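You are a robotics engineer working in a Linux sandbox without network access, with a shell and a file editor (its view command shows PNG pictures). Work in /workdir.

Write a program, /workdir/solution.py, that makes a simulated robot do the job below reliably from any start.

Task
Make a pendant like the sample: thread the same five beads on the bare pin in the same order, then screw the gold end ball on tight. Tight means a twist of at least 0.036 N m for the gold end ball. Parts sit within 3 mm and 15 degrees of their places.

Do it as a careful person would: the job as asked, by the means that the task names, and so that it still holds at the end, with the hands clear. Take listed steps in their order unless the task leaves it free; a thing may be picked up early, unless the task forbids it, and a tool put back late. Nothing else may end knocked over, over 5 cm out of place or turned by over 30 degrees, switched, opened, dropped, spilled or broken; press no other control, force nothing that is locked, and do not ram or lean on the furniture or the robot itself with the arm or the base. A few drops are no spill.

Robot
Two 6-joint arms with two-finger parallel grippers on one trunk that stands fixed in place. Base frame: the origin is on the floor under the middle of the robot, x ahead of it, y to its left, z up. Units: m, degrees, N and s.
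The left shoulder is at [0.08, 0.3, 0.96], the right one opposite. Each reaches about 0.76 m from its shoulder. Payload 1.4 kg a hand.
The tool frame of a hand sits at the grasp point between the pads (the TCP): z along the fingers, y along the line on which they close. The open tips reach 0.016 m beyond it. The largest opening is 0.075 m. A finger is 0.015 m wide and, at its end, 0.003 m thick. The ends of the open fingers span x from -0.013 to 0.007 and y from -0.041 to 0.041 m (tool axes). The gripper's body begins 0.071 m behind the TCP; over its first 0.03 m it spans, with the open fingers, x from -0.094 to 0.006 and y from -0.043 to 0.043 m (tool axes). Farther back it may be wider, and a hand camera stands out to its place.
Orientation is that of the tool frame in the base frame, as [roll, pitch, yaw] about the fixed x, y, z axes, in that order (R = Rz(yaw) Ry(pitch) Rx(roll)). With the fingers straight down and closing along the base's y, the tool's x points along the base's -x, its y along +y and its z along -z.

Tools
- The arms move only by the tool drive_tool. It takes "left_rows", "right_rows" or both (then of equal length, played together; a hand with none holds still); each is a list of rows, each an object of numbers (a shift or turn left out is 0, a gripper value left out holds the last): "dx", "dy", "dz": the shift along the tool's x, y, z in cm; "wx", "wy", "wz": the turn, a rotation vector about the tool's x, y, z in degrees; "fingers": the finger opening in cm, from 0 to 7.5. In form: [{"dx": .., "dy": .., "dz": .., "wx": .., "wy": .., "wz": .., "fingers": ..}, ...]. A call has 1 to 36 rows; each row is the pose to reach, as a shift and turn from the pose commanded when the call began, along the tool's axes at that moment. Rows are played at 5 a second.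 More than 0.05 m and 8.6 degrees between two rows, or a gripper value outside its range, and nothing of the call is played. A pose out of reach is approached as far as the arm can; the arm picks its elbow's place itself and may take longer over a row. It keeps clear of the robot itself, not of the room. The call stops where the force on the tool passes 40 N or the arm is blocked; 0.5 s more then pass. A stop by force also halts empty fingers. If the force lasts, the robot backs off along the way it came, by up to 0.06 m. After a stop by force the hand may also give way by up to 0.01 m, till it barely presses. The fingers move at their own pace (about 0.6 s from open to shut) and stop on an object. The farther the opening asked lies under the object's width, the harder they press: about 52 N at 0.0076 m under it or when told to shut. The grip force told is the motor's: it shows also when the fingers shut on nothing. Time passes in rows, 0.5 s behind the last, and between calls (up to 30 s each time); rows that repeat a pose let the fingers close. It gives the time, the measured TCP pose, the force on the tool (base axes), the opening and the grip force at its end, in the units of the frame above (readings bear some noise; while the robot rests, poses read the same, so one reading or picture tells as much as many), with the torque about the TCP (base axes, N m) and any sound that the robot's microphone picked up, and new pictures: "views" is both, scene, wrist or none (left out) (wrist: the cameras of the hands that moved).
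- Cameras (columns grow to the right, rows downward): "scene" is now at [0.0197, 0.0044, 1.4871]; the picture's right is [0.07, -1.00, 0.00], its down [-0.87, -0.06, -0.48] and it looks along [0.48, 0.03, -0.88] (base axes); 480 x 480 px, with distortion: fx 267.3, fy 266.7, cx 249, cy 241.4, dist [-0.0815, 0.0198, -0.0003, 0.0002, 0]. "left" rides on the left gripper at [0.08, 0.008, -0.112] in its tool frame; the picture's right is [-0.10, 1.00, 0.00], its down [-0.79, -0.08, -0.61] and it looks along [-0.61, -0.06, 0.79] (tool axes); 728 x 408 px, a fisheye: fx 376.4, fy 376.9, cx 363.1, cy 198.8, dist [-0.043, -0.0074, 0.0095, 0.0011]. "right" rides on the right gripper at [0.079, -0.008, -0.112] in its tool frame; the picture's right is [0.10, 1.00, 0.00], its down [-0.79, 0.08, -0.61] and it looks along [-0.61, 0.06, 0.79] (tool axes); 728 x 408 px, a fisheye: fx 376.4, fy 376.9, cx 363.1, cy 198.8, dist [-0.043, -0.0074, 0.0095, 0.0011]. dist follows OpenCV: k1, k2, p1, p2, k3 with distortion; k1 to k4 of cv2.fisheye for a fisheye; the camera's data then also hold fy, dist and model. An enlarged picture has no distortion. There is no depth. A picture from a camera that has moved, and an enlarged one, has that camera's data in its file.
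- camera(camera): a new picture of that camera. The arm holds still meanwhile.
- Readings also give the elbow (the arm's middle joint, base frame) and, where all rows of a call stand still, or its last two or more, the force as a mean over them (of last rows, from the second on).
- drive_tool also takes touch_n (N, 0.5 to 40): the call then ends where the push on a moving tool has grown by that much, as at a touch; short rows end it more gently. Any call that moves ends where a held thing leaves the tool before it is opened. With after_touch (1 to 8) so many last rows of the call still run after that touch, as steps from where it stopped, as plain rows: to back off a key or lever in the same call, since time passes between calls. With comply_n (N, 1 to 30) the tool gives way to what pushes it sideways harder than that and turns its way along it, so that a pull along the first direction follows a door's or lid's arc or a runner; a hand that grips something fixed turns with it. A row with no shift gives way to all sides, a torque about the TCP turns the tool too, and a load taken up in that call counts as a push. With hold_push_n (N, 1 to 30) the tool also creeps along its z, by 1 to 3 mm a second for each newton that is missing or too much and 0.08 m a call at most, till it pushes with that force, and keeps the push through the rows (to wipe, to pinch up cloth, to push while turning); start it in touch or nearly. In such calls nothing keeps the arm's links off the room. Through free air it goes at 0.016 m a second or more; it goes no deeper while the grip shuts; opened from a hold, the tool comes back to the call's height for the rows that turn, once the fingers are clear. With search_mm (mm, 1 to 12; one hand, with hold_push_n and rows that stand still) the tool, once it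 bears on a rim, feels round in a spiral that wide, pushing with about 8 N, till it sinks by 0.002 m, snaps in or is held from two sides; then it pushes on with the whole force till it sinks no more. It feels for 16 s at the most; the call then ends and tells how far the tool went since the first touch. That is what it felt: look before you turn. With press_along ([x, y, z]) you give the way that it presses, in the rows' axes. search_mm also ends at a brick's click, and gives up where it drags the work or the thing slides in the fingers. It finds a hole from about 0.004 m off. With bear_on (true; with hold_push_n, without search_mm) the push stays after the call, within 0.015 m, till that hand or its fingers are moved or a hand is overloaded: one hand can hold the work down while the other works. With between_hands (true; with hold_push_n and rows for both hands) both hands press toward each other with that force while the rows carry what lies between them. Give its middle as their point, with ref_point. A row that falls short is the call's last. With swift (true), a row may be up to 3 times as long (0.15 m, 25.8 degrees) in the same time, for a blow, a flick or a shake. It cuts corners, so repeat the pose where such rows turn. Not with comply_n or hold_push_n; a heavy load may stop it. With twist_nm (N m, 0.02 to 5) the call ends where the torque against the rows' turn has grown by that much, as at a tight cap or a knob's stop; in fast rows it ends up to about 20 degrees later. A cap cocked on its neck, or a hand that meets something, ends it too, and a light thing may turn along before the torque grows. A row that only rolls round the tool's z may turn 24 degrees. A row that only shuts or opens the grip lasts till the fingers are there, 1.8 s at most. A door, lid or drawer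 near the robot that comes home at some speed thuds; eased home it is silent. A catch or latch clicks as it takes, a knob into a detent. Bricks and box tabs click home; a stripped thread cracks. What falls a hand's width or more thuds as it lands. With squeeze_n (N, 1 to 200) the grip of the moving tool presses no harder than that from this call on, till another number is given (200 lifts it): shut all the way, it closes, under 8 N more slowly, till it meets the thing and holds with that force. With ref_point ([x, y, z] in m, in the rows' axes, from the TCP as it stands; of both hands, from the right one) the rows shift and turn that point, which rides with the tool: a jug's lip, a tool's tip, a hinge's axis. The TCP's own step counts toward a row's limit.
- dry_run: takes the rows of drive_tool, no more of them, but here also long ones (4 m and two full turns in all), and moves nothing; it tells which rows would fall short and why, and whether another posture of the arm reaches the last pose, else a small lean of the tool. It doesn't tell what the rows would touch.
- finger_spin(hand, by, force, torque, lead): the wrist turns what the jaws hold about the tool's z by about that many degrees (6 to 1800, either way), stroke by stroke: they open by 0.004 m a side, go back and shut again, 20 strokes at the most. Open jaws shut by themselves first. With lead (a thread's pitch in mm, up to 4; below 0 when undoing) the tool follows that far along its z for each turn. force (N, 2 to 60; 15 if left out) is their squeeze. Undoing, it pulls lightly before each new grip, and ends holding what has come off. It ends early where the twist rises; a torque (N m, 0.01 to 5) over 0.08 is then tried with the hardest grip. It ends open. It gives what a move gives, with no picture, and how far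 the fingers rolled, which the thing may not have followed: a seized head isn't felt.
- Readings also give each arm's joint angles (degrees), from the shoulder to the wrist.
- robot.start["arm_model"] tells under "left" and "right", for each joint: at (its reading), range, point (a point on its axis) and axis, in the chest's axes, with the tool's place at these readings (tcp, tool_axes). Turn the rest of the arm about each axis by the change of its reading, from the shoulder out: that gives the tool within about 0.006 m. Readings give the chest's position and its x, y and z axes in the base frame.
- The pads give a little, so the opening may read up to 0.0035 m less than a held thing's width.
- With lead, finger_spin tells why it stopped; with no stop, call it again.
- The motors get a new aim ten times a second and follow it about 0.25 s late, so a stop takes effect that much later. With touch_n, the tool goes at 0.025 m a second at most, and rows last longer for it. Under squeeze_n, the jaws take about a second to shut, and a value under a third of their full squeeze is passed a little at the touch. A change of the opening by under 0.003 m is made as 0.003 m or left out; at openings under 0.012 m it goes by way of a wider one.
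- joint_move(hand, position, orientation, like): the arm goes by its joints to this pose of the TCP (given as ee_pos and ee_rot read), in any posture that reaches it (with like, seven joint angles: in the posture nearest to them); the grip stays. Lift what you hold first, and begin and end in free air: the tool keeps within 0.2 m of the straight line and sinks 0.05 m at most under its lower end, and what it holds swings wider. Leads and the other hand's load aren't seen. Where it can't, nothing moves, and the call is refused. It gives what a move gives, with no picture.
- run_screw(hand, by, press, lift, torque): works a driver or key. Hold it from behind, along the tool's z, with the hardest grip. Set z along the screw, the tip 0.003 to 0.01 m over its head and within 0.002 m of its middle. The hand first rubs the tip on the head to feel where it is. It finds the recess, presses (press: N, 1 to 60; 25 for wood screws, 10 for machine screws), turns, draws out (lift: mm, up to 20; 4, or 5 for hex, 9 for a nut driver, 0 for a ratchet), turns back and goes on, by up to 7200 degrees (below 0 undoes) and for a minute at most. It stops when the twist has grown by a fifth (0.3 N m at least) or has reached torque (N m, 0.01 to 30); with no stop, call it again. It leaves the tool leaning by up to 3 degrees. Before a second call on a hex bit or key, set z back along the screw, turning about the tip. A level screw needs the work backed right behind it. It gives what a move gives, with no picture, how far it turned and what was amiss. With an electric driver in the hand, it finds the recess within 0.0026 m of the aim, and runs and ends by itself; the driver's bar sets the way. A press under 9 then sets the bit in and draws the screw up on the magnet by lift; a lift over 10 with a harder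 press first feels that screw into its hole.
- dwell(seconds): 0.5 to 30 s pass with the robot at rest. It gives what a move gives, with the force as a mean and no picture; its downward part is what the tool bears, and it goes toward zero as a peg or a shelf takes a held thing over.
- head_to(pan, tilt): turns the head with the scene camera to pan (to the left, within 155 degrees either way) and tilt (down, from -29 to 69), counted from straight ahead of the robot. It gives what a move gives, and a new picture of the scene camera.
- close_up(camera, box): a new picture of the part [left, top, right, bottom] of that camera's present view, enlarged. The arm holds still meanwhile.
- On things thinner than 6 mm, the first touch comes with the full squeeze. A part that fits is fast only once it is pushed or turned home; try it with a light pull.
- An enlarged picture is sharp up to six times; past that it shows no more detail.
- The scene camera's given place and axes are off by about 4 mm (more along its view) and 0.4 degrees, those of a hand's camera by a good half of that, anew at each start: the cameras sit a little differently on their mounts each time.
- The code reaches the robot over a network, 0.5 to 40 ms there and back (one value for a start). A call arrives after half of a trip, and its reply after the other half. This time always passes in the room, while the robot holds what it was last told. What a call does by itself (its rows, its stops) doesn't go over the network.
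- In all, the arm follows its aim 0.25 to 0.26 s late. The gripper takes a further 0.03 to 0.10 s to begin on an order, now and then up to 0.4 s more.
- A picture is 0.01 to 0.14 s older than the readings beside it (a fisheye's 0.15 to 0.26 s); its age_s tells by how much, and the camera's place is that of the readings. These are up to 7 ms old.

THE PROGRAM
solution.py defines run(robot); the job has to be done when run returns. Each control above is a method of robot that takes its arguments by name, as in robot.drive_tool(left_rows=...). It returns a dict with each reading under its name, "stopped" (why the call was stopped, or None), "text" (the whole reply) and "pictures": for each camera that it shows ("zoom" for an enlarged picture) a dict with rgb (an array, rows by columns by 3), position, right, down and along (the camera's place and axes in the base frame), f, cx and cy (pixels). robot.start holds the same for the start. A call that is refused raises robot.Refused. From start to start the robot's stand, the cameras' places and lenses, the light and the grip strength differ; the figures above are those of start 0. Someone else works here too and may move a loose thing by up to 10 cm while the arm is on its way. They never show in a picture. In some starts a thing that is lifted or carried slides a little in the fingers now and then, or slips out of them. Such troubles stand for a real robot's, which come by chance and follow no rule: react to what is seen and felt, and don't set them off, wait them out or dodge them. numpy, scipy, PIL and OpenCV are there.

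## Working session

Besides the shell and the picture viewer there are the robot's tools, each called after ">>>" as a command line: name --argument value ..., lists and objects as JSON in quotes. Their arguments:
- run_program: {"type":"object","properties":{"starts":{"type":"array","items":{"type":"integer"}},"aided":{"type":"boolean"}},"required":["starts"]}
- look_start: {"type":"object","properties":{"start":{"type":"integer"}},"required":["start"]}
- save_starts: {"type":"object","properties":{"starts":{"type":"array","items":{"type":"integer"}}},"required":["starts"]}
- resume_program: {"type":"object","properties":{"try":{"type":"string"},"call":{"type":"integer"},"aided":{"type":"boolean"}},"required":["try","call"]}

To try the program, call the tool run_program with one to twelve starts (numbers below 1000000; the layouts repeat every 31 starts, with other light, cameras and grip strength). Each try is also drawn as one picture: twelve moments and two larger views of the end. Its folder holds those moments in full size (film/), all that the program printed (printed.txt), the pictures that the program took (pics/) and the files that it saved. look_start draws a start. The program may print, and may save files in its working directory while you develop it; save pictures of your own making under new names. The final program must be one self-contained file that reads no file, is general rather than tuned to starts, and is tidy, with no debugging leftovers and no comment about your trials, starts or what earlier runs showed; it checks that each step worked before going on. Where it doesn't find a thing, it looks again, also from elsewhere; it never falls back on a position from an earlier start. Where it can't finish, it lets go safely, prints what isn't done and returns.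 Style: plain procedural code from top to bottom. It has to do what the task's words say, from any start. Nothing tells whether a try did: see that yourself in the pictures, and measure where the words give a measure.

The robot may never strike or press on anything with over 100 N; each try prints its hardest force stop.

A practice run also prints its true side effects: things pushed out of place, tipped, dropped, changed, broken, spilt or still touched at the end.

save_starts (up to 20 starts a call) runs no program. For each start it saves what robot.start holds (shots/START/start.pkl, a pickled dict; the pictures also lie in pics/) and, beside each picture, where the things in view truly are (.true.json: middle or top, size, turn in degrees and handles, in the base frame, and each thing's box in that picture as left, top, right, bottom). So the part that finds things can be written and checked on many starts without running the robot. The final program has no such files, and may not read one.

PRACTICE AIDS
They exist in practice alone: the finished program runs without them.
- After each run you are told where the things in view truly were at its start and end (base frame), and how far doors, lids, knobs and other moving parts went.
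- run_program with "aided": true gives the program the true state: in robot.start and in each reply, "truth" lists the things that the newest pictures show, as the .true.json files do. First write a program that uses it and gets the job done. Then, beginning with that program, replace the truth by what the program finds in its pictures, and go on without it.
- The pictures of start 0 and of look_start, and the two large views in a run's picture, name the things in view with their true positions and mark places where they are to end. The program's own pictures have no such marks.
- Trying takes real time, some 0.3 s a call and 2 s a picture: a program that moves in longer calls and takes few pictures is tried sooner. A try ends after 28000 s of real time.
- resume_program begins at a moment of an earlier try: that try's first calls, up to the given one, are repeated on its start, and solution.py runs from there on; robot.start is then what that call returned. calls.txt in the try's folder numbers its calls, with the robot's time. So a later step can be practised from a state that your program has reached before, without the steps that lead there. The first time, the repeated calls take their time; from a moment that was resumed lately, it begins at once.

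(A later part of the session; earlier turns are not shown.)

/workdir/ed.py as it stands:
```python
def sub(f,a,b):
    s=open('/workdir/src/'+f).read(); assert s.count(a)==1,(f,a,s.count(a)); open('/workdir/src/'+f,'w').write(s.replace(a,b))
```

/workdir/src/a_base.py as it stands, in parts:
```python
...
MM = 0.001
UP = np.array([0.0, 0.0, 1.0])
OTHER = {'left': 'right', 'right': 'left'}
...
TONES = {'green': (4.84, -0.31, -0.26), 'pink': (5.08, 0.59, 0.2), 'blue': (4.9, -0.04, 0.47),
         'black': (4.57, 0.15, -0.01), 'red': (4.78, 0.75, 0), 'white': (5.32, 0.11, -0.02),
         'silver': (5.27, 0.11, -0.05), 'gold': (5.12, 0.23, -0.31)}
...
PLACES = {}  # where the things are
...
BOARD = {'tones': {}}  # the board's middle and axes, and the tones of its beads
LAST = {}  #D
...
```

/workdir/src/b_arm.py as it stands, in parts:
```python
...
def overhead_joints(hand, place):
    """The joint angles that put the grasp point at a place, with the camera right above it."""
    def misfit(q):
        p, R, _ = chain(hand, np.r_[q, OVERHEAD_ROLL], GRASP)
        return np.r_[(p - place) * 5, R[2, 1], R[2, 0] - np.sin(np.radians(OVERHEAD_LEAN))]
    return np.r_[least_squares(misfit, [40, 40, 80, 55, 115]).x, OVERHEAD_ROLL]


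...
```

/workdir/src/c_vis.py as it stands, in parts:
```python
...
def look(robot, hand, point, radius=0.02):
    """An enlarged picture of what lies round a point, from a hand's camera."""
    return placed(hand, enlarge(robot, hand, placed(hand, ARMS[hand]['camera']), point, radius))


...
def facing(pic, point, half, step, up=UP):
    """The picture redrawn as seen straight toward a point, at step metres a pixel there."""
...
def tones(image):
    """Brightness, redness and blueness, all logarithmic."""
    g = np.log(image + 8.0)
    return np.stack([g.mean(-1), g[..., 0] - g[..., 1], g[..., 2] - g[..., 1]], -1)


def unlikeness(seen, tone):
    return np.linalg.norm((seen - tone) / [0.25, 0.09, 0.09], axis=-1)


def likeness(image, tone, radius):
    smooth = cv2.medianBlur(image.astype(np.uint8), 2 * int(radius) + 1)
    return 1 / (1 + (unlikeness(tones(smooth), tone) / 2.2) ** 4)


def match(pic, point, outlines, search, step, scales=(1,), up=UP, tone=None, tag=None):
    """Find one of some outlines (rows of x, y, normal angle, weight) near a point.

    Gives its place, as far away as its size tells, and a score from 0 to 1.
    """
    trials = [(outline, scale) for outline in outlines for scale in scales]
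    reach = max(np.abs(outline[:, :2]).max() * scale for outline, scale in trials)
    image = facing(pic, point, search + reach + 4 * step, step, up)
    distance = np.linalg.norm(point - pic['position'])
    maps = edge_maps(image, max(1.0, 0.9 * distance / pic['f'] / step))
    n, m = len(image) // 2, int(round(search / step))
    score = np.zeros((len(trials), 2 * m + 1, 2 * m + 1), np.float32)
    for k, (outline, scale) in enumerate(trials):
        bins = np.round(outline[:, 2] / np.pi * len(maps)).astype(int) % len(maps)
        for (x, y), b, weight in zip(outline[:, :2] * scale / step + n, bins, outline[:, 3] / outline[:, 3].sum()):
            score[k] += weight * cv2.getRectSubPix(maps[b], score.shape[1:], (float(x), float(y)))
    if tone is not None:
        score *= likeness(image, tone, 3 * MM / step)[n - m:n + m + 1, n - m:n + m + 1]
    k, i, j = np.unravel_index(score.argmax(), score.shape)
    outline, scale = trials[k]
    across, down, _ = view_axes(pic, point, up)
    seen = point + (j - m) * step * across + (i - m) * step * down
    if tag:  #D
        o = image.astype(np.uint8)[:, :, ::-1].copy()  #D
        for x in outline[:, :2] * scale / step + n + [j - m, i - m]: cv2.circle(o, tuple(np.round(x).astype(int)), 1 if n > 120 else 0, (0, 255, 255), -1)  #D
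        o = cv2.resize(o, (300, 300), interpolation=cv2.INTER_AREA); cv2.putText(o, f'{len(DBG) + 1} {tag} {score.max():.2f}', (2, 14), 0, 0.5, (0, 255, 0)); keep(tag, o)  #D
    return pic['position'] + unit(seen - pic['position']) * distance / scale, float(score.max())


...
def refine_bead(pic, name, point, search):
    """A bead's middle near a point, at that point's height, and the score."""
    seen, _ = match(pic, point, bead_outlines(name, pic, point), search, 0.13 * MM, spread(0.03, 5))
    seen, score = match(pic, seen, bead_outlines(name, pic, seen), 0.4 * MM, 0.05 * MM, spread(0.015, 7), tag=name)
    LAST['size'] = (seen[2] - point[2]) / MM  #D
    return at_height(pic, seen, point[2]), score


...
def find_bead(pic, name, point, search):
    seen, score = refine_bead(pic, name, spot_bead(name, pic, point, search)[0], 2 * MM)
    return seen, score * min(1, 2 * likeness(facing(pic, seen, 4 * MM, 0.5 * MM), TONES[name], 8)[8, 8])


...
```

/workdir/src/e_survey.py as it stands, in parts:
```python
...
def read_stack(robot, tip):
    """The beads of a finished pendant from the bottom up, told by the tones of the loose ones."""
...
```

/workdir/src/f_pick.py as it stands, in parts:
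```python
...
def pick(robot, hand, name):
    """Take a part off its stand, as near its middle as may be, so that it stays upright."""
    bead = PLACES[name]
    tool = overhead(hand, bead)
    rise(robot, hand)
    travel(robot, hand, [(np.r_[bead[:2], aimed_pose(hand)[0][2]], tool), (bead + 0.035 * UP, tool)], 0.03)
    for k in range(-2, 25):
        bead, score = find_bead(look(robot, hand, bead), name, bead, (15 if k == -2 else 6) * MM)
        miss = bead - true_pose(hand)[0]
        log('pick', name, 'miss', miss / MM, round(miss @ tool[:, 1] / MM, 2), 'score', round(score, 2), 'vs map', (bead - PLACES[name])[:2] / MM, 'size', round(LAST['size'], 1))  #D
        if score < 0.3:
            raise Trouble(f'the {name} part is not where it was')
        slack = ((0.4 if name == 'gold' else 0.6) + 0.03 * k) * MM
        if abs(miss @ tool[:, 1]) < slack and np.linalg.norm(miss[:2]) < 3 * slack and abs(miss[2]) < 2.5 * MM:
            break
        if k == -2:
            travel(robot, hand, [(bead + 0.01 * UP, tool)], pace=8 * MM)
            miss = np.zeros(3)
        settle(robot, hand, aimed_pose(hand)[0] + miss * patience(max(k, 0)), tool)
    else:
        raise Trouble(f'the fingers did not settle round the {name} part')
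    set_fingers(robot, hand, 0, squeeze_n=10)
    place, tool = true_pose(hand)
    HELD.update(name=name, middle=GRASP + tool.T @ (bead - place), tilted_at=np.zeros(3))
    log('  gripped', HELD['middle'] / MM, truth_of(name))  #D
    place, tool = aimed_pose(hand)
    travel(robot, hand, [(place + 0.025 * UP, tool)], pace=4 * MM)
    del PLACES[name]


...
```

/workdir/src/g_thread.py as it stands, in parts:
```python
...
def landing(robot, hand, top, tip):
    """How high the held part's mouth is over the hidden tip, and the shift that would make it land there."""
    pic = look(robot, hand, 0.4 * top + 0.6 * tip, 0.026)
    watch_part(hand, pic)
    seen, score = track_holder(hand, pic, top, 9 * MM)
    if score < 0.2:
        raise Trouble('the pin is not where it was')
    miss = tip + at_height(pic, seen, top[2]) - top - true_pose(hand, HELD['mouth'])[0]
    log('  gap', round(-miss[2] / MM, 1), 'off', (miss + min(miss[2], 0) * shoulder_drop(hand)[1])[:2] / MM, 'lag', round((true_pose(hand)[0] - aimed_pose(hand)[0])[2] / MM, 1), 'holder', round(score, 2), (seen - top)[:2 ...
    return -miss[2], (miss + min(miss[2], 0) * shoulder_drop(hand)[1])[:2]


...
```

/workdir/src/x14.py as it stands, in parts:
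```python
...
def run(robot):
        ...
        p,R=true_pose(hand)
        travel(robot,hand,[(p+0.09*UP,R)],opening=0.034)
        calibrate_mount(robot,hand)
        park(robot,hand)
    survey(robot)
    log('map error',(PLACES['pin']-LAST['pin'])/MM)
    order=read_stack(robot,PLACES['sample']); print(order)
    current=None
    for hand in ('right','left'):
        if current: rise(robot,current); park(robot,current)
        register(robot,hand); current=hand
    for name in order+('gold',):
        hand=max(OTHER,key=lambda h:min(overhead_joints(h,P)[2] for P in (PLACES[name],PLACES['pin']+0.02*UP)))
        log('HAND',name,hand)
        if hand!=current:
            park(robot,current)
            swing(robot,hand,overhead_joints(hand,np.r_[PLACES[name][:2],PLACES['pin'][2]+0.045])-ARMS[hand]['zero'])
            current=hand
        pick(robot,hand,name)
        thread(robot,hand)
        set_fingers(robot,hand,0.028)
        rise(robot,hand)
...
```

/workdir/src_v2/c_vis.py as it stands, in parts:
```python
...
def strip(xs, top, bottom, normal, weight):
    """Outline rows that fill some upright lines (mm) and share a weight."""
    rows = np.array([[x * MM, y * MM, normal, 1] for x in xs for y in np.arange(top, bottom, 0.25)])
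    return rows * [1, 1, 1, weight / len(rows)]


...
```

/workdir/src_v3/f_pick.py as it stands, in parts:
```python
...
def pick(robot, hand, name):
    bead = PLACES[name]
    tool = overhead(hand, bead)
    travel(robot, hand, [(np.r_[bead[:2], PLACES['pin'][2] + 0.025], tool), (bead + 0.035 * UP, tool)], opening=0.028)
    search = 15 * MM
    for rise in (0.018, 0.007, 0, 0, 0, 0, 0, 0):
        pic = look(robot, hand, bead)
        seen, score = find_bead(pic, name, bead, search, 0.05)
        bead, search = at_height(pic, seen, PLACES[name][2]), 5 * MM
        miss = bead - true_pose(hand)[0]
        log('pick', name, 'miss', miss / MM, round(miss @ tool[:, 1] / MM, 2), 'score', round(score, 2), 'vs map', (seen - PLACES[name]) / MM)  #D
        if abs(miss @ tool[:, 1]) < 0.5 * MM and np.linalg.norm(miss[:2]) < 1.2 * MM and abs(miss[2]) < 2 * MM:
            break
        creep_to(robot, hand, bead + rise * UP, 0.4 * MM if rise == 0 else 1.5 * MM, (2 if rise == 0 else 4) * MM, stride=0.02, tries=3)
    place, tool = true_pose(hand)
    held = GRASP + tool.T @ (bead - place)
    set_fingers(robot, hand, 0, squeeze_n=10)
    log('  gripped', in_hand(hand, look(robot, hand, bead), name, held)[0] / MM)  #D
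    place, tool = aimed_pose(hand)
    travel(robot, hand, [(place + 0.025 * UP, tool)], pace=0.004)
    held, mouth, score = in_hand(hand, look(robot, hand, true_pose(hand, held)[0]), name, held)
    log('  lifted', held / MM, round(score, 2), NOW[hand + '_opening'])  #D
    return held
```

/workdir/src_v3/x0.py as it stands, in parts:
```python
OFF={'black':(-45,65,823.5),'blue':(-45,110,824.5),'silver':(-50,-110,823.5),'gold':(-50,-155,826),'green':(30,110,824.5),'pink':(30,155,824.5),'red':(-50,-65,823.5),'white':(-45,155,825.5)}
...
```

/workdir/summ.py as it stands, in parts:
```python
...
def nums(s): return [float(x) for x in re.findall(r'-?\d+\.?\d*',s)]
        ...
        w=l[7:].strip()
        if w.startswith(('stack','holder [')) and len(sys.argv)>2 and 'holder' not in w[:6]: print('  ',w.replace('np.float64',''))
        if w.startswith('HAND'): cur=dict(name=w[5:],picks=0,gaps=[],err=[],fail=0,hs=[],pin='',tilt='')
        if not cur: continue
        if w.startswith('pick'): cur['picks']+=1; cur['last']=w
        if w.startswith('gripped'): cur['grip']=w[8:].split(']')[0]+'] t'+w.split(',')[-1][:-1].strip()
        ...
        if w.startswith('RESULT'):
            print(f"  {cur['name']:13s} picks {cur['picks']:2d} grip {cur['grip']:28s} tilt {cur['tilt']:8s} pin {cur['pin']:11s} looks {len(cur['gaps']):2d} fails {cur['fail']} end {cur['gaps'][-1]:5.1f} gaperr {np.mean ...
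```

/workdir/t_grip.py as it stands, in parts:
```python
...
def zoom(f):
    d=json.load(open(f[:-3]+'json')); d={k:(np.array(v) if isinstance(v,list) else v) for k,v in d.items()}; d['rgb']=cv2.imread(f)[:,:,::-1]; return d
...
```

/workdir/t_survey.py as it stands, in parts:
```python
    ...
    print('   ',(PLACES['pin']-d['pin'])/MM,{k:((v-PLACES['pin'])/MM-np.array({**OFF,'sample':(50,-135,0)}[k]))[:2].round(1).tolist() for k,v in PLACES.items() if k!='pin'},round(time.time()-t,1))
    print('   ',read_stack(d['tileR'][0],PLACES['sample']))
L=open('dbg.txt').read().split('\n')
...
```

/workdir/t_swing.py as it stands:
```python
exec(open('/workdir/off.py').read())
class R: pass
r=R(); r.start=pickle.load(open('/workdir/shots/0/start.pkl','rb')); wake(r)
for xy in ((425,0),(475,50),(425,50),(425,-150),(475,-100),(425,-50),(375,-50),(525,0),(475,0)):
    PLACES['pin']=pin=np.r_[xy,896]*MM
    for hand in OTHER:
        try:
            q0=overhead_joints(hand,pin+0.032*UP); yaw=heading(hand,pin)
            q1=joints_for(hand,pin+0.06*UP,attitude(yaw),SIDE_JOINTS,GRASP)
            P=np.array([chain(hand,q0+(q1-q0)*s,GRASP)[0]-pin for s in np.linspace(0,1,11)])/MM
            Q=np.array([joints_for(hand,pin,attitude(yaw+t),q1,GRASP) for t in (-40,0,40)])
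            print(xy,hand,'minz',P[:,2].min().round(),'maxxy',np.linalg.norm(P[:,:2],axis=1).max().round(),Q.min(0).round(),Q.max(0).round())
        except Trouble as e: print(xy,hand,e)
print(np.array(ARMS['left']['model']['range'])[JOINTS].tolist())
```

View /tmp/m.png

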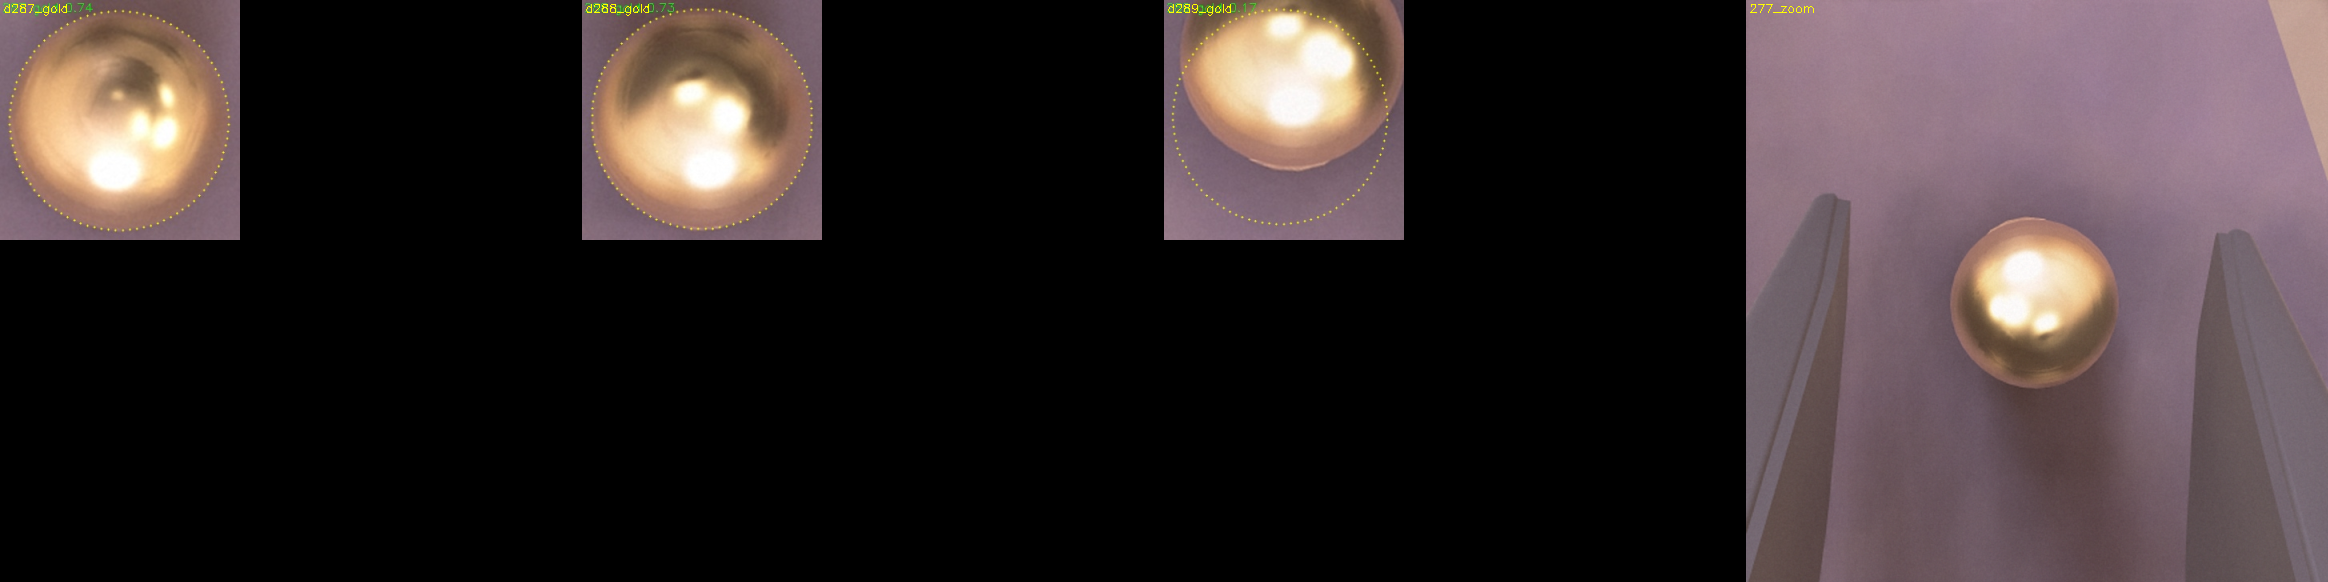

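```bash
cd /workdir; python3 - <<'EOF'
from ed import sub
sub('c_vis.py','''def likeness(image, tone, radius):
    smooth = cv2.medianBlur(image.astype(np.uint8), 2 * int(radius) + 1)
    return 1 / (1 + (unlikeness(tones(smooth), tone) / 2.2) ** 4)
''','''def likeness(image, tone, step):
    """How well the best small patch near each pixel has a tone; a glint spoils only some of them."""
    size = 2 * int(2.5 * MM / step) + 1
    alike = 1 / (1 + (unlikeness(tones(cv2.medianBlur(image.astype(np.uint8), size)), tone) / 2.2) ** 4)
    return cv2.dilate(alike, cv2.getStructuringElement(cv2.MORPH_ELLIPSE, (size, size)))
''')
sub('c_vis.py','likeness(image, tone, 3 * MM / step)','likeness(image, tone, step)')
sub('c_vis.py','likeness(facing(pic, seen, 4 * MM, 0.5 * MM), TONES[name], 8)[8, 8]','likeness(facing(pic, seen, 5 * MM, 0.5 * MM), TONES[name], 0.5 * MM)[10, 10]')
sub('f_pick.py','''        bead, score = find_bead(look(robot, hand, bead), name, bead, (15 if k == -2 else 6) * MM)
''','''        pic = look(robot, hand, bead)
        bead, score = find_bead(pic, name, bead, 15 * MM) if k == -2 else refine_bead(pic, name, bead, 5 * MM)
''')
sub('g_thread.py',"LAST['score'], truth_of","LAST['score'], 'size', round(LAST['size'], 1), truth_of")
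sub('x14.py',"""    for hand in ('right','left'):
""","""    hands={name:max(OTHER,key=lambda h:min(overhead_joints(h,P)[2] for P in (PLACES[name],PLACES['pin']+0.04*UP))) for name in order+('gold',)}
    for hand in reversed(dict.fromkeys(hands.values())):
""")
sub('x14.py',"""        hand=max(OTHER,key=lambda h:min(overhead_joints(h,P)[2] for P in (PLACES[name],PLACES['pin']+0.02*UP)))
""","        hand=hands[name]\n")
s=open('t_survey.py').read().replace("    print('   ',read_stack(d['tileR'][0],PLACES['sample']))","    enlarge=lambda *a: d['tileR'][0]; BOARD['view']=None; print('   ',read_stack(None,PLACES['sample']))")
open('t_survey.py','w').write(s)
s=open('summ.py').read()
s=s.replace("cur['last']=w","cur['size']=nums(w)[-1]").replace("picks {cur['picks']:2d}","picks {cur['picks']:2d} size {cur['size']:4.1f}")
open('summ.py','w').write(s)
EOF
./mk.sh x14.py; python3 t_survey.py | cut -c1-220 | sed 's/np.float64//g'; cat >> t_swing.py <<'EOF'
exec(open('/workdir/src/x0.py').read())
for xy in ((425,0),(475,50),(425,50),(425,-150),(475,-100),(425,-50),(375,-50),(525,0),(475,0)):
    pin=np.r_[xy,896]*MM; out=[]
    for n in ('green','silver','white','pink','black','gold'):
        b=np.r_[xy,0]*MM+np.array(OFF[n])*MM
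        e={h:min(overhead_joints(h,P)[2] for P in (b,pin+0.04*UP)) for h in OTHER}; h=max(e,key=e.get); out.append(f'{h[0]}{e[h]:.0f}')
    print(xy,out)
EOF
python3 t_swing.py | tail -9
```

```text
2 [  1.32   3.75 813.66] [ 0.  0. 90.]
    [  3.32   3.05 896.  ] {'sample': [-0.2, -1.2], 'green': [1.8, 1.0], 'pink': [1.8, 1.5], 'blue': [1.0, 1.2], 'red': [0.0, -0.5], 'white': [0.9, 1.7], 'gold': [-0.4, -1.4], 'silver': [-1.0, -0.9], 'black': [0.8, 1.0]}
    ('green', 'silver', 'white', 'pink', 'black')
3 [ -5.16   1.68 813.66] [ 0.  0. 90.]
    [ -4.27   0.77 896.  ] {'sample': [0.4, -1.1], 'green': [0.8, 0.6], 'pink': [0.3, 1.0], 'blue': [0.4, 0.5], 'red': [0.4, -1.0], 'white': [-0.0, 0.9], 'gold': [0.8, -2.4], 'silver': [0.0, -1.6], 'black': [0.6, 0.2]} 1
    ('green', 'silver', 'white', 'pink', 'black')
6 [  2.44   5.74 808.67] [ 0.    0.   89.57]
    [  0.47   5.12 896.  ] {'sample': [-0.7, -0.0], 'green': [1.3, -0.2], 'pink': [1.2, -0.3], 'blue': [1.2, 0.0], 'red': [0.2, 0.2], 'white': [1.1, -0.1], 'gold': [-0.3, -0.1], 'silver': [-0.7, -0.1], 'black': [0.5, 0.7
    ('green', 'silver', 'white', 'pink', 'black')
7 [ -1.65   7.52 808.15] [ 0.  0. 90.]
    [ -3.65   6.35 896.  ] {'sample': [-0.3, 0.7], 'green': [0.8, -0.0], 'pink': [0.6, -0.2], 'blue': [1.0, -0.3], 'red': [0.9, -0.1], 'white': [0.6, -0.3], 'gold': [1.1, -0.2], 'silver': [0.4, -0.2], 'black': [-0.7, -0.
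    ('green', 'silver', 'white', 'pink', 'black')
9 [  0.18   7.02 807.56] [ 0.    0.   89.77]
    [ -1.42   5.81 896.  ] {'sample': [-0.6, 0.7], 'green': [0.8, 0.1], 'pink': [0.8, 0.1], 'blue': [0.8, 0.2], 'red': [0.4, 0.3], 'white': [0.7, 0.1], 'gold': [0.2, 0.2], 'silver': [-0.3, 0.4], 'black': [0.9, 0.2]} 12.3
    ('green', 'silver', 'white', 'pink', 'black')
13 [ -4.22   4.65 803.14] [ 0.    0.   89.48]
    [ -9.54   4.41 896.  ] {'sample': [-1.8, 1.2], 'green': [1.7, -1.2], 'pink': [2.0, -1.5], 'blue': [2.3, -0.9], 'red': [0.8, 0.4], 'white': [2.4, -1.2], 'gold': [0.2, 0.8], 'silver': [-0.1, 0.9], 'black': [2.0, -0.5]}
    ('green', 'silver', 'white', 'pink', 'black')
holder ['0.76', '0.66', '0.79', '0.66', '0.79', '0.65', '0.83', '0.71', '0.74', '0.72', '0.74', '0.63']
y green ['0.67', '0.66', '0.65', '0.64', '0.7', '0.65']
y pink ['0.67', '0.68', '0.69', '0.67', '0.72', '0.65']
y blue ['0.69', '0.68', '0.71', '0.69', '0.74', '0.67']
y red ['0.64', '0.65', '0.66', '0.67', '0.71', '0.6']
y white ['0.81', '0.79', '0.83', '0.78', '0.82', '0.79']
y gold ['0.59', '0.57', '0.54', '0.56', '0.62', '0.52']
y silver ['0.46', '0.52', '0.52', '0.54', '0.47', '0.46']
y black ['0.49', '0.47', '0.41', '0.5', '0.53', '0.46']
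[' [0.01 0.42]', ' [0.01 0.46]', ' [0.03 0.36]', ' [0.01 0.47]', ' [0.45 0.01]', ' [0.06 0.42]']
 0.42 [('geslwipnba', (0.58)), ('gewislpnba', (0.84)), ('buslwipnba', (0.99))]
 0.46 [('geslwipnba', (0.41)), ('gewislpnba', (0.7)), ('gebuwipnba', (0.88))]
 0.36 [('geslwipnba', (0.45)), ('gewislpnba', (0.84)), ('buslwipnba', (0.93))]
 0.47 [('geslwipnba', (0.36)), ('gewislpnba', (0.7)), ('buslwipnba', (0.76))]
 0.45 [('geslwipnba', (0.44)), ('buslwipnba', (0.89)), ('gewislpnba', (0.9))]
 0.42 [('geslwipnba', (0.43)), ('gewislpnba', (0.82)), ('buslwipnba', (0.91))]
(425, 0) ['l80', 'r81', 'l80', 'l80', 'r81', 'r81']
(475, 50) ['l76', 'l76', 'l76', 'l76', 'l76', 'l64']
(425, 50) ['l91', 'l91', 'l91', 'l91', 'l91', 'l79']
(425, -150) ['r94', 'r105', 'r104', 'r84', 'r105', 'r105']
(475, -100) ['r65', 'r85', 'r79', 'r49', 'r85', 'r85']
(425, -50) ['r69', 'r91', 'r77', 'l67', 'r91', 'r91']
(375, -50) ['r84', 'r103', 'r89', 'l81', 'r103', 'r103']
(525, 0) ['l36', 'r36', 'l36', 'l36', 'r36', 'r36']
(475, 0) ['l64', 'r64', 'l64', 'l64', 'r64', 'r64']
```

>>> run_program --starts '[6,3,7]' --aided true

```text
start 6: the program ran to its end; ended at 746 s after 533 calls; force stops 0; side effects: none; picture: runs/035_start6/film.png
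truly, at the start (base frame, m): green glass bead middle [0.405, 0.06, 0.824], turned -90.0 degrees; fluted silver bead middle [0.325, -0.16, 0.823], turned -90.0 degrees; white pearl bead middle [0.33, 0.105, 0.825], turned -90.0 degrees; pink glass bead middle [0.405, 0.105, 0.824], turned -90.0 degrees; black glass bead middle [0.33, 0.015, 0.823], turned -90.0 degrees; gold end ball middle [0.325, -0.205, 0.826], turned -90.0 degrees; sample pendant middle [0.425, -0.185, 0.861], turned -90.0 degrees; terminal enter key middle [0.551, -0.224, 0.827], slid to -0.0 (shut 0.0, open 0.002); terminal zero key middle [0.551, -0.2, 0.827], slid to -0.0 (shut 0.0, open 0.002); terminal nine key middle [0.572, -0.224, 0.827], slid to -0.0 (shut 0.0, open 0.002); terminal clear key middle [0.551, -0.176, 0.827], slid to -0.0 (shut 0.0, open 0.002); terminal eight key middle [0.572, -0.2, 0.827], slid to -0.0 (shut 0.0, open 0.002); red glass bead middle [0.325, -0.115, 0.823], turned -90.0 degrees; terminal six key middle [0.593, -0.224, 0.827], slid to -0.0 (shut 0.0, open 0.002); packing drawer middle [0.453, 0.2, 0.699], slid to 0.0 (shut 0.0, open 0.28); terminal seven key middle [0.572, -0.176, 0.827], slid to -0.0 (shut 0.0, open 0.002)
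truly, at the end (base frame, m): green glass bead middle [0.375, -0.049, 0.841], turned -93.0 degrees; fluted silver bead middle [0.375, -0.049, 0.851], turned -93.0 degrees; white pearl bead middle [0.375, -0.05, 0.862], turned -112.0 degrees; pink glass bead middle [0.375, -0.05, 0.874], turned -112.0 degrees; black glass bead middle [0.375, -0.05, 0.884], turned -107.0 degrees; gold end ball middle [0.376, -0.05, 0.895], turned -173.0 degrees; sample pendant middle [0.426, -0.185, 0.861], turned -90.0 degrees; red glass bead middle [0.326, -0.115, 0.823], turned -90.0 degrees; terminal enter key middle [0.551, -0.224, 0.827], slid to -0.0 (shut 0.0, open 0.002); terminal zero key middle [0.551, -0.2, 0.827], slid to -0.0 (shut 0.0, open 0.002); terminal nine key middle [0.572, -0.224, 0.827], slid to -0.0 (shut 0.0, open 0.002); terminal clear key middle [0.551, -0.176, 0.827], slid to -0.0 (shut 0.0, open 0.002); terminal eight key middle [0.572, -0.2, 0.827], slid to -0.0 (shut 0.0, open 0.002); terminal six key middle [0.593, -0.224, 0.827], slid to -0.0 (shut 0.0, open 0.002); blue glass bead middle [0.331, 0.06, 0.824], turned -90.0 degrees; terminal seven key middle [0.572, -0.176, 0.827], slid to -0.0 (shut 0.0, open 0.002)
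truly, parts that move: terminal enter key slides from 0 (shut) to 2 (open) mm: -0 at the start, -0 to -0 on the way, -0 at the end; terminal zero key slides from 0 (shut) to 2 (open) mm: -0 at the start, -0 to -0 on the way, -0 at the end; terminal nine key slides from 0 (shut) to 2 (open) mm: -0 at the start, -0 to -0 on the way, -0 at the end; terminal clear key slides from 0 (shut) to 2 (open) mm: -0 at the start, -0 to -0 on the way, -0 at the end; terminal eight key slides from 0 (shut) to 2 (open) mm: -0 at the start, -0 to -0 on the way, -0 at the end; terminal six key slides from 0 (shut) to 2 (open) mm: -0 at the start, -0 to -0 on the way, -0 at the end; packing drawer slides from 0 (shut) to 280 (open) mm: 0 at the start, 0 to 0 on the way, 0 at the end; terminal seven key slides from 0 (shut) to 2 (open) mm: -0 at the start, -0 to -0 on the way, -0 at the end
('green', 'silver', 'white', 'pink', 'black')
('green', 'silver', 'white', 'pink', 'black')

start 3: the program ran to its end; ended at 688 s after 492 calls; force stops 0; side effects: none; picture: runs/035_start3/film.png
truly, at the start (base frame, m): green glass bead middle [0.455, -0.04, 0.824], turned -90.0 degrees; fluted silver bead middle [0.375, -0.26, 0.823], turned -90.0 degrees; white pearl bead middle [0.38, 0.005, 0.825], turned -90.0 degrees; pink glass bead middle [0.455, 0.005, 0.824], turned -90.0 degrees; black glass bead middle [0.38, -0.085, 0.823], turned -90.0 degrees; gold end ball middle [0.375, -0.305, 0.826], turned -90.0 degrees; sample pendant middle [0.475, -0.285, 0.861], turned -90.0 degrees; red glass bead middle [0.375, -0.215, 0.823], turned -90.0 degrees; bare pendant pin middle [0.425, -0.15, 0.857], turned -90.0 degrees; bead board middle [0.425, -0.15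, 0.816], turned -90.0 degrees; terminal zero key middle [0.601, -0.3, 0.827], slid to -0.0 (shut 0.0, open 0.002); terminal enter key middle [0.601, -0.324, 0.827], slid to -0.0 (shut 0.0, open 0.002); terminal clear key middle [0.601, -0.276, 0.827], slid to -0.0 (shut 0.0, open 0.002); terminal eight key middle [0.622, -0.3, 0.827], slid to -0.0 (shut 0.0, open 0.002); terminal nine key middle [0.622, -0.324, 0.827], slid to -0.0 (shut 0.0, open 0.002); terminal seven key middle [0.622, -0.276, 0.827], slid to -0.0 (shut 0.0, open 0.002)
truly, at the end (base frame, m): green glass bead middle [0.425, -0.149, 0.841], turned -100.0 degrees; fluted silver bead middle [0.425, -0.15, 0.851], turned -87.0 degrees; white pearl bead middle [0.425, -0.15, 0.862], turned -125.0 degrees; pink glass bead middle [0.426, -0.149, 0.874], turned -108.0 degrees; black glass bead middle [0.426, -0.149, 0.884], turned -110.0 degrees; gold end ball middle [0.425, -0.15, 0.895], turned -161.0 degrees; sample pendant middle [0.475, -0.285, 0.861], turned -90.0 degrees; red glass bead middle [0.375, -0.215, 0.823], turned -90.0 degrees; bare pendant pin middle [0.425, -0.15, 0.857], turned -92.0 degrees; bead board middle [0.425, -0.15, 0.816], turned -90.0 degrees; terminal enter key middle [0.601, -0.324, 0.827], slid to -0.0 (shut 0.0, open 0.002); terminal zero key middle [0.601, -0.3, 0.827], slid to -0.0 (shut 0.0, open 0.002); terminal clear key middle [0.601, -0.276, 0.827], slid to -0.0 (shut 0.0, open 0.002); terminal nine key middle [0.622, -0.324, 0.827], slid to -0.0 (shut 0.0, open 0.002); terminal eight key middle [0.622, -0.3, 0.827], slid to -0.0 (shut 0.0, open 0.002); terminal seven key middle [0.622, -0.276, 0.827], slid to -0.0 (shut 0.0, open 0.002)
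truly, parts that move: terminal zero key slides from 0 (shut) to 2 (open) mm: -0 at the start, -0 to -0 on the way, -0 at the end; terminal enter key slides from 0 (shut) to 2 (open) mm: -0 at the start, -0 to -0 on the way, -0 at the end; terminal clear key slides from 0 (shut) to 2 (open) mm: -0 at the start, -0 to -0 on the way, -0 at the end; terminal eight key slides from 0 (shut) to 2 (open) mm: -0 at the start, -0 to -0 on the way, -0 at the end; terminal nine key slides from 0 (shut) to 2 (open) mm: -0 at the start, -0 to -0 on the way, -0 at the end; terminal seven key slides from 0 (shut) to 2 (open) mm: -0 at the start, -0 to -0 on the way, -0 at the end; packing drawer slides from 0 (shut) to 280 (open) mm: 0 at the start, 0 to 0 on the way, 0 at the end; pink ring box lid turns from 0 (shut) to 100 (open) degrees: -0 at the start, -0 to -0 on the way, -0 at the end
('green', 'silver', 'white', 'pink', 'black')
None

start 7: the program crashed; ended at 144 s after 84 calls; force stops 0; side effects: none; picture: runs/035_start7/film.png
truly, at the start (base frame, m): green glass bead middle [0.555, 0.11, 0.824], turned -90.0 degrees; fluted silver bead middle [0.475, -0.11, 0.823], turned -90.0 degrees; white pearl bead middle [0.48, 0.155, 0.825], turned -90.0 degrees; pink glass bead middle [0.555, 0.155, 0.824], turned -90.0 degrees; black glass bead middle [0.48, 0.065, 0.823], turned -90.0 degrees; gold end ball middle [0.475, -0.155, 0.826], turned -90.0 degrees; blue glass bead middle [0.48, 0.11, 0.824], turned -90.0 degrees; sample pendant middle [0.575, -0.135, 0.861], turned -90.0 degrees; red glass bead middle [0.475, -0.065, 0.823], turned -90.0 degrees; packing drawer middle [0.603, 0.25, 0.699], slid to 0.0 (shut 0.0, open 0.28);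 bare pendant pin middle [0.525, 0.0, 0.857], turned -90.0 degrees; bead board middle [0.525, 0.0, 0.816], turned -90.0 degrees; terminal enter key middle [0.701, -0.174, 0.827], slid to -0.0 (shut 0.0, open 0.002); terminal zero key middle [0.701, -0.15, 0.827], slid to -0.0 (shut 0.0, open 0.002); terminal clear key middle [0.701, -0.126, 0.827], slid to -0.0 (shut 0.0, open 0.002); terminal eight key middle [0.722, -0.15, 0.827], slid to -0.0 (shut 0.0, open 0.002)
truly, at the end (base frame, m): green glass bead middle [0.525, 0.001, 0.841], turned -121.0 degrees; fluted silver bead middle [0.475, -0.11, 0.823], turned -90.0 degrees; white pearl bead middle [0.48, 0.155, 0.825], turned -90.0 degrees; pink glass bead middle [0.555, 0.155, 0.824], turned -90.0 degrees; black glass bead middle [0.48, 0.065, 0.823], turned -90.0 degrees; gold end ball middle [0.475, -0.155, 0.826], turned -90.0 degrees; bare pendant pin middle [0.525, 0.0, 0.857], turned -90.0 degrees; bead board middle [0.525, 0.0, 0.816], turned -90.0 degrees; red glass bead middle [0.475, -0.065, 0.823], turned -90.0 degrees; blue glass bead middle [0.48, 0.11, 0.824], turned -90.0 degrees; sample pendant middle [0.575, -0.135, 0.861], turned -90.0 degrees; terminal clear key middle [0.701, -0.126, 0.827], slid to -0.0 (shut 0.0, open 0.002); pink gift card middle [0.73, -0.035, 0.8], turned -2.0 degrees; terminal zero key middle [0.701, -0.15, 0.827], slid to -0.0 (shut 0.0, open 0.002); terminal seven key middle [0.722, -0.126, 0.827], slid to -0.0 (shut 0.0, open 0.002); guarantee card middle [0.75, 0.048, 0.8], turned -90.0 degrees
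truly, parts that move: packing drawer slides from 0 (shut) to 280 (open) mm: 0 at the start, 0 to 0 on the way, 0 at the end; terminal enter key slides from 0 (shut) to 2 (open) mm: -0 at the start, -0 to -0 on the way, -0 at the end; terminal zero key slides from 0 (shut) to 2 (open) mm: -0 at the start, -0 to -0 on the way, -0 at the end; terminal clear key slides from 0 (shut) to 2 (open) mm: -0 at the start, -0 to -0 on the way, -0 at the end; terminal eight key slides from 0 (shut) to 2 (open) mm: -0 at the start, -0 to -0 on the way, -0 at the end; terminal six key slides from 0 (shut) to 2 (open) mm: -0 at the start, -0 to -0 on the way, -0 at the end; terminal seven key slides from 0 (shut) to 2 (open) mm: -0 at the start, -0 to -0 on the way, -0 at the end
('green', 'silver', 'white', 'pink', 'black')
Traceback (most recent call last):
  File "solution.py", line 905, in run
    pick(robot,hand,name)
    ~~~~^^^^^^^^^^^^^^^^^
  File "solution.py", line 697, in pick
    travel(robot, hand, [(np.r_[bead[:2], aimed_pose(hand)[0][2]], tool), (bead + 0.035 * UP, tool)], 0.03)
    ~~~~~~^^^^^^^^^^^^^^^^^^^^^^^^^^^^^^^^^^^^^^^^^^^^^^^^^^^^^^^^^^^^^^^^^^^^^^^^^^^^^^^^^^^^^^^^^^^^^^^^^
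  File "solution.py", line 190, in travel
    move(robot, hand, path_through(hand, poses[1:] + poses[-1:], point), opening)
                      ~~~~~~~~~~~~^^^^^^^^^^^^^^^^^^^^^^^^^^^^^^^^^^^^^
  File "solution.py", line 172, in path_through
    q = joints_for(hand, place, tool, q, point)
  File "solution.py", line 118, in joints_for
    raise Trouble(f'the {hand} hand does not reach that far')
<run_path>.Trouble: the left hand does not reach that far
```

```bash
cd /workdir; python3 summ.py 035; for s in 6; do sed -n '/STORED placed/,$p' runs/035_start$s/dbg.txt | grep -v fingers | cut -c1-170 | head -26; done;  for s in 6 3 7; do grep "twist" runs/035_start$s/dbg.txt | cut -c14-120 | awk 'NR<4 || NR>15'; done
```

```text
035_start3
  green right   picks  5 size -2.3 grip [-0.13 -0.3  10.19] t0       tilt 0.6/1    pin z-0.6 0.59  looks  9 fails 0 end  -8.1 gaperr  0.8 holder>=0.72 ([0, 1, -55], 0)
  silver right  picks  4 size -3.0 grip [0.65 0.83 9.69] t0          tilt 0.55/1   pin z-1.2 0.65  looks 13 fails 0 end  -9.1 gaperr  0.6 holder>=0.73 ([0, -1, -45], 0)
  white right   picks  3 size -0.7 grip [-0.45 -0.35 10.36] t0       tilt 0.63/1   pin z0.0 0.61   looks  8 fails 0 end  -9.7 gaperr -0.2 holder>=0.72 ([0, 0, -33], 2)
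  pink right    picks  4 size -3.1 grip [-0.48  2.1  10.55] t0       tilt 0.58/1   pin z-1.2 0.61  looks 11 fails 0 end  -8.3 gaperr  0.4 holder>=0.72 ([0, 0, -22], 0)
  black right   picks  3 size -2.1 grip [ 0.5  -0.64  8.4 ] t0       tilt 0.56/1   pin z-1.8 0.6   looks 10 fails 0 end  -9.5 gaperr  0.4 holder>=0.73 ([0, 0, -12], 0)
  gold right    picks  4 size -3.0 grip [-0.86  0.31 10.61] t0       tilt          pin z-1.2 0.65  looks 10 fails 0 end  -4.8 gaperr  0.4 holder>=0.70 ([0, 0, 2], 0)
035_start6
  green right   picks  3 size -3.1 grip [-0.4   0.53 10.78] t0       tilt 0.6/1    pin z0.0 0.62   looks 13 fails 1 end  -7.7 gaperr  2.0 holder>=0.72 ([1, 0, -55], 0)
  silver right  picks  5 size  1.4 grip [-0.67  1.13 10.17] t0       tilt 0.59/2   pin z0.0 0.68   looks  8 fails 0 end  -7.3 gaperr -2.4 holder>=0.74 ([0, 1, -44], 1)
  white right   picks  4 size -2.3 grip [-1.24  1.   11.49] t0       tilt 0.56/5   pin z-0.6 0.67  looks  9 fails 0 end  -9.4 gaperr  1.4 holder>=0.72 ([0, 0, -34], 0)
  pink left     picks  5 size -2.1 grip [-0.17  0.28  9.82] t0       tilt 0.6/2    pin z1.1 0.67   looks 16 fails 1 end  -8.3 gaperr  1.4 holder>=0.65 ([0, 0, -22], 0)
  black right   picks  3 size -3.0 grip [-0.46 -0.95  9.05] t0       tilt 0.58/1   pin z-0.6 0.64  looks 13 fails 1 end  -6.7 gaperr  0.3 holder>=0.72 ([0, 0, -12], 0)
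  gold right    picks  4 size  1.5 grip [-1.1  -0.4   9.42] t0       tilt          pin z-0.6 0.6   looks 12 fails 0 end  -9.3 gaperr -3.9 holder>=0.70 ([0, 0, 2], 0)
035_start7
  green left    picks 14 size -2.4 grip [-0.85 -0.53 10.97] t0       tilt 0.62/1   pin z0.6 0.72   looks 12 fails 0 end -15.2 gaperr  0.5 holder>=0.68 ([0, 1, -55], 0)
 384.1 STORED placed
 391.0    ball 0.4 [ 7.46  0.89 -4.77] ([0, 0, 2], 0) ([0, 0, -39], 0)
 391.0 zeros right [-0.53  2.86 -2.1   3.23  1.85 -1.6 ] [1.1 0.8 0.8 0.5 0.6 1.2 0.8 1.7 5.2 5.2]
 393.6    ball 0.44 [ 3.5   4.69 -4.62] ([0, 0, 2], 0) ([0, 0, -39], 0)
 393.6 zeros right [ 0.16  2.44 -1.3   2.68  2.77 -0.89] [1.7 1.5 0.8 0.8 0.5 1.5 1.1 2.6 4.  4.  6.2 6.2]
 397.7    ball 0.46 [ 1.41  2.47 -2.96] ([0, 0, 2], 0) ([0, 0, -39], 0)
 397.7 zeros right [ 0.24  3.   -2.6   3.97  2.83 -0.73] [2.4 2.2 1.7 1.4 1.2 3.2 2.2 4.2 2.3 2.3 4.3 4.3 0.7 0.7]
 400.2    ball 0.41 [1.58 2.04 6.33] ([0, 0, 2], 0) ([0, 0, -39], 0)
 400.2 zeros right [ 0.32  3.13 -2.98  4.4   2.86 -0.58] [2.7 2.5 2.1 1.9 1.5 4.  2.9 5.  1.5 1.5 3.5 3.5 0.2 0.2 1.6 1.6]
 405.3    ball 0.39 [-0.51  3.84 -1.52] ([0, 0, 2], 0) ([0, 0, -39], 0)
 405.3    miss [-0.74 -0.29 -1.17] 0.7
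 410.6    ball 0.35 [ 0.77 -0.35 -5.69] ([4, 2, 2], 3) ([2, 1, -39], 3)
 413.8    ball 0.31 [-1.12  0.08 -9.95] ([3, 1, 2], 3) ([1, 1, -39], 3)
 413.8 twist 10 [0.03, 0.06, 0.03, 0.06] [-2.5, -2.1, 2.0] [ 1.68  1.29 -0.23]
 415.2 STROKE 0 0.045
 421.3    ball 0.43 [-0.2   2.64 -0.02] ([0, 0, 2], 0) ([0, 0, -39], 0)
 421.3    miss [-1.59 -1.36 -0.21] 1.3
 423.9    ball 0.42 [0.08 4.45 1.56] ([0, 0, 2], 0) ([0, 0, -39], 0)
 423.9    miss [ 0.7  -0.21 -1.09] -0.7
 429.2    ball 0.37 [ 0.19 -0.62 -5.67] ([3, 3, 2], 3) ([1, 1, -38], 3)
 432.4    ball 0.33 [-1.32  0.   -8.55] ([3, 2, 2], 3) ([1, 1, -38], 3)
 432.4 twist 10 [0.02, 0.07, 0.06, 0.04] [-1.6, -1.8, 2.1] [ 1.91  1.5  -0.87]
 433.9 STROKE 1 0.048
 439.9    ball 0.39 [-0.61  4.49  1.54] ([0, 0, 2], 0) ([0, 0, -39], 0)
 439.9    miss [-1.4  -1.32  0.08] 1.1
 442.6    ball 0.41 [-0.4   4.69  1.54] ([0, 0, 2], 0) ([0, 0, -39], 0)
10 [0.03, 0.06, 0.03, 0.06] [-2.5, -2.1, 2.0] [ 1.68  1.29 -0.23]
10 [0.02, 0.07, 0.06, 0.04] [-1.6, -1.8, 2.1] [ 1.91  1.5  -0.87]
10 [0.05, 0.03, 0.02, 0.03] [-3.9, -4.1, 1.3] [ 1.68 -0.56 -1.86]
25 [0.03, 0.03, 0.11, 0.04] [-2.6, -3.0, 0.8] [ 1.41 -0.37 -3.15]
25 [0.04, 0.03, 0.07, 0.02] [-1.7, -2.8, 3.1] [ 2.08 -0.81 -1.19]
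25 [0.05, 0.08, 0.06, 0.01] [-2.5, -1.3, 2.8] [ 2.61 -0.63 -1.59]
25 [0.03, 0.01, 0.12, 0.14] [-2.3, -3.0, 2.9] [ 0.76 -0.24 -1.84]
25 [0.06, 0.18, 0.13, 0.09] [-3.0, -2.7, 1.0] [ 1.2   2.03 -2.09]
25 [0.12, 0.12, 0.15, 0.17] [-2.2, -2.8, 0.5] [ 2.61  2.06 -2.78]
10 [0.01, 0.01, 0.05, 0.05] [-0.3, -1.5, 0.4] [ 3.17 -0.54 -0.53]
10 [0.04, 0.06, 0.04, 0.06] [-1.9, -0.4, 1.4] [ 2.68 -0.31 -0.87]
10 [0.01, 0.06, 0.03, 0.05] [-2.9, -1.9, 0.4] [ 0.38 -1.01 -2.13]
25 [0.0, 0.04, 0.06, 0.04] [-1.3, -1.7, 1.1] [ 2.09 -1.75 -3.59]
25 [0.07, 0.06, 0.01, 0.01] [-2.0, -1.3, 2.1] [ 1.99 -2.36 -2.56]
25 [0.05, 0.05, 0.04, 0.04] [-2.1, -1.3, 0.3] [ 0.41 -1.5  -4.23]
25 [0.04, 0.07, 0.12, 0.14] [-2.8, -2.2, 2.8] [ 1.16 -1.55 -2.85]
25 [0.14, 0.11, 0.11, 0.12] [-2.2, -1.4, 0.8] [ 2.12  0.02 -3.59]
25 [0.11, 0.14, 0.13, 0.15] [-1.9, -2.2, 0.6] [ 2.23 -0.05 -3.21]
```

```bash
cd /workdir; cat > sizes.py <<'EOF'
import sys,re,glob
import numpy as np
def nums(s): return [float(x) for x in re.findall(r'-?\d+\.?\d*',s)]
R={}
for pat in sys.argv[1:]:
  for d in sorted(glob.glob('/workdir/runs/'+pat+'*')):
    for blk in open(d+'/dbg.txt').read().split('HAND ')[1:]:
        n=blk.split()[0]; L=[l[7:].strip() for l in blk.split('RESULT')[0].split('\n')]
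        hh={'gre':5.5,'pin':5.5,'sil':4.5,'bla':4.5,'whi':6.5,'gol':6.5}[n[:3]]
        ps=[nums(l)[-1] for l in L if l.startswith('pick')][1:]
        G=[l for l in L if l.startswith('gap') and '([' in l and 'size' in l and nums(l)[0]>0]
        if not G: continue
        err=np.mean([nums(l)[0]-(nums(l.split('([')[1])[2]-hh) for l in G]); hs=[nums(l.split('size')[1])[0] for l in G]
        z=[float(l.split(' z ')[1].split()[0]) for l in L if l.startswith('pin ')][0]
        R.setdefault(n,[]).append((err,np.mean(ps),np.std(ps),np.mean(hs),np.std(hs),z))
for n,v in R.items():
    v=np.array(v); print(n,len(v),'err',v[:,0].round(1),'| +pick size',(v[:,0]+v[:,1]).round(1),'| +hand size',(v[:,0]+v[:,3]).round(1),'| -z',(v[:,0]+v[:,3]-v[:,5]).round(1))
EOF
python3 sizes.py 035; grep stack runs/035_start3/dbg.txt | sed 's/np.float64//g'; grep "pick\|gap" runs/035_start7/dbg.txt | cut -c8-110; python3 -c "
import cv2,glob
f=sorted(glob.glob('/workdir/runs/035_start3/pics/*zoom.png'))[-1]; cv2.imwrite('/tmp/m.png',cv2.imread(f))"
```

```text
green 3 err [0.9 2.1 0.4] | +pick size [-2.2 -1.1 -0. ] | +hand size [-3.2 -3.2 -0.9] | -z [-2.6 -2.6 -1.5]
silver 2 err [ 0.6 -2.1] | +pick size [-1.7 -0.6] | +hand size [-1.7 -0.9] | -z [-0.5 -0.9]
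white 2 err [0.1 1.7] | +pick size [-0.7 -0.6] | +hand size [-2.4 -1.6] | -z [-2.4 -1. ]
pink 2 err [0.3 1.4] | +pick size [-2.2 -0.5] | +hand size [-2.6 -2.3] | -z [-1.4 -2.9]
black 2 err [0.6 0.4] | +pick size [-2.6 -3.1] | +hand size [-3.4 -2.8] | -z [-1.6 -2.2]
gold 2 err [ 0.5 -3.6] | +pick size [-2.5 -1.8] | +hand size [-2.5 -1.6] | -z [-1.3 -1. ]
  18.5 stack 0.41 [('geslwipnba', (0.29)), ('gewislpnba', (0.62)), ('gerdwipnba', (0.79))]
 688.0 stack 0.58 [('geslwipnba', (1.03)), ('gewislpnba', (1.18)), ('buslwipnba', (1.31))]
pick green miss [ -3.3    0.56 -43.64] -2.42 score 0.76 vs map [-2.86 -1.78] size -1.9
pick green miss [ 1.45 -1.55 -8.06] 2.1 score 0.68 vs map [-3.04 -3.15] size -1.5
pick green miss [-1.93  0.24 -2.84] -1.34 score 0.64 vs map [-2.79 -3.11] size -2.3
pick green miss [ 1.3  -1.05  1.73] 1.61 score 0.75 vs map [-3.06 -3.2 ] size 0.0
pick green miss [ 0.5  -0.62 -0.04] 0.8 score 0.71 vs map [-3.35 -3.81] size 0.0
pick green miss [-1.04  0.74  0.  ] -1.21 score 0.77 vs map [-2.92 -3.06] size 0.6
pick green miss [ 0.93 -0.21  0.56] 0.72 score 0.67 vs map [-3.   -3.01] size -0.0
pick green miss [ 0.02  1.07 -0.96] -0.84 score 0.64 vs map [-2.74 -3.32] size -2.3
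pick green miss [ 0.81 -0.41  3.19] 0.81 score 0.8 vs map [-3.16 -3.27] size 0.8
pick green miss [-1.56  1.3  -1.97] -1.98 score 0.68 vs map [-3.01 -2.94] size -0.1
pick green miss [ 1.28 -0.44  2.74] 1.12 score 0.8 vs map [-3.4  -3.81] size 0.8
pick green miss [-0.75  0.54 -0.64] -0.89 score 0.7 vs map [-3.45 -3.95] size -0.0
pick green miss [ 1.18 -1.31  3.46] 1.75 score 0.79 vs map [-4.   -2.94] size 0.7
pick green miss [-0.72  0.31 -1.33] -0.68 score 0.64 vs map [-3.08 -3.5 ] size -2.4
  gap 7.5 off [ 1.02 -3.25] lag -3.5 holder 0.76 [ 0.45 -1.16] held [-0.93  0.   10.93] 0.52 size -1.5 
  gap 11.3 off [2.01 0.86] lag -0.7 holder 0.76 [ 1.08 -1.56] held [-0.93  0.   10.93] 0.51 size -1.5 (
  gap 6.2 off [0.33 1.  ] lag -4.0 holder 0.76 [ 0.97 -1.56] held [-0.91 -0.04 10.94] 0.52 size -1.5 ([
  gap 16.2 off [-0.03  1.24] lag 5.0 holder 0.73 [ 0.96 -1.72] held [-0.93  0.   10.94] 0.52 size -1.5 
  gap 9.7 off [-0.41  0.6 ] lag 1.2 holder 0.76 [ 0.94 -1.39] held [-0.95 -0.06 10.92] 0.52 size -1.5 (
  gap 5.8 off [-0.34  0.8 ] lag 4.2 holder 0.75 [ 0.93 -1.31] held [-1.09  0.03 10.86] 0.51 size -0.0 (
  gap 2.1 off [-0.13  0.24] lag 3.6 holder 0.76 [ 0.61 -1.47] held [-0.95  0.01 10.92] 0.51 size -1.5 (
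  gap 1.7 off [ 0.51 -0.28] lag 6.1 holder 0.77 [ 0.92 -1.5 ] held [-0.99 -0.01 10.91] 0.51 size -1.5 (
  gap -3.0 off [0.16 0.39] lag 4.4 holder 0.68 [1.4  0.17] held [-1.11  0.03 10.85] 0.52 size -0.0 ([0,
  gap -4.7 off [ 0.11 -0.05] lag 5.7 holder 0.71 [ 1.32 -1.19] held [-1.01 -0.   10.9 ] 0.52 size -1.5 
  gap -7.4 off [ 0.71 -0.73] lag 5.9 holder 0.71 [ 1.16 -1.58] held [-1.01 -0.   10.9 ] 0.51 size -1.5 
  gap -15.2 off [ 1.38 -1.38] lag 1.1 holder 0.7 [ 0.88 -1.26] held [-1.    0.07 10.9 ] 0.5 size -1.5 (
```

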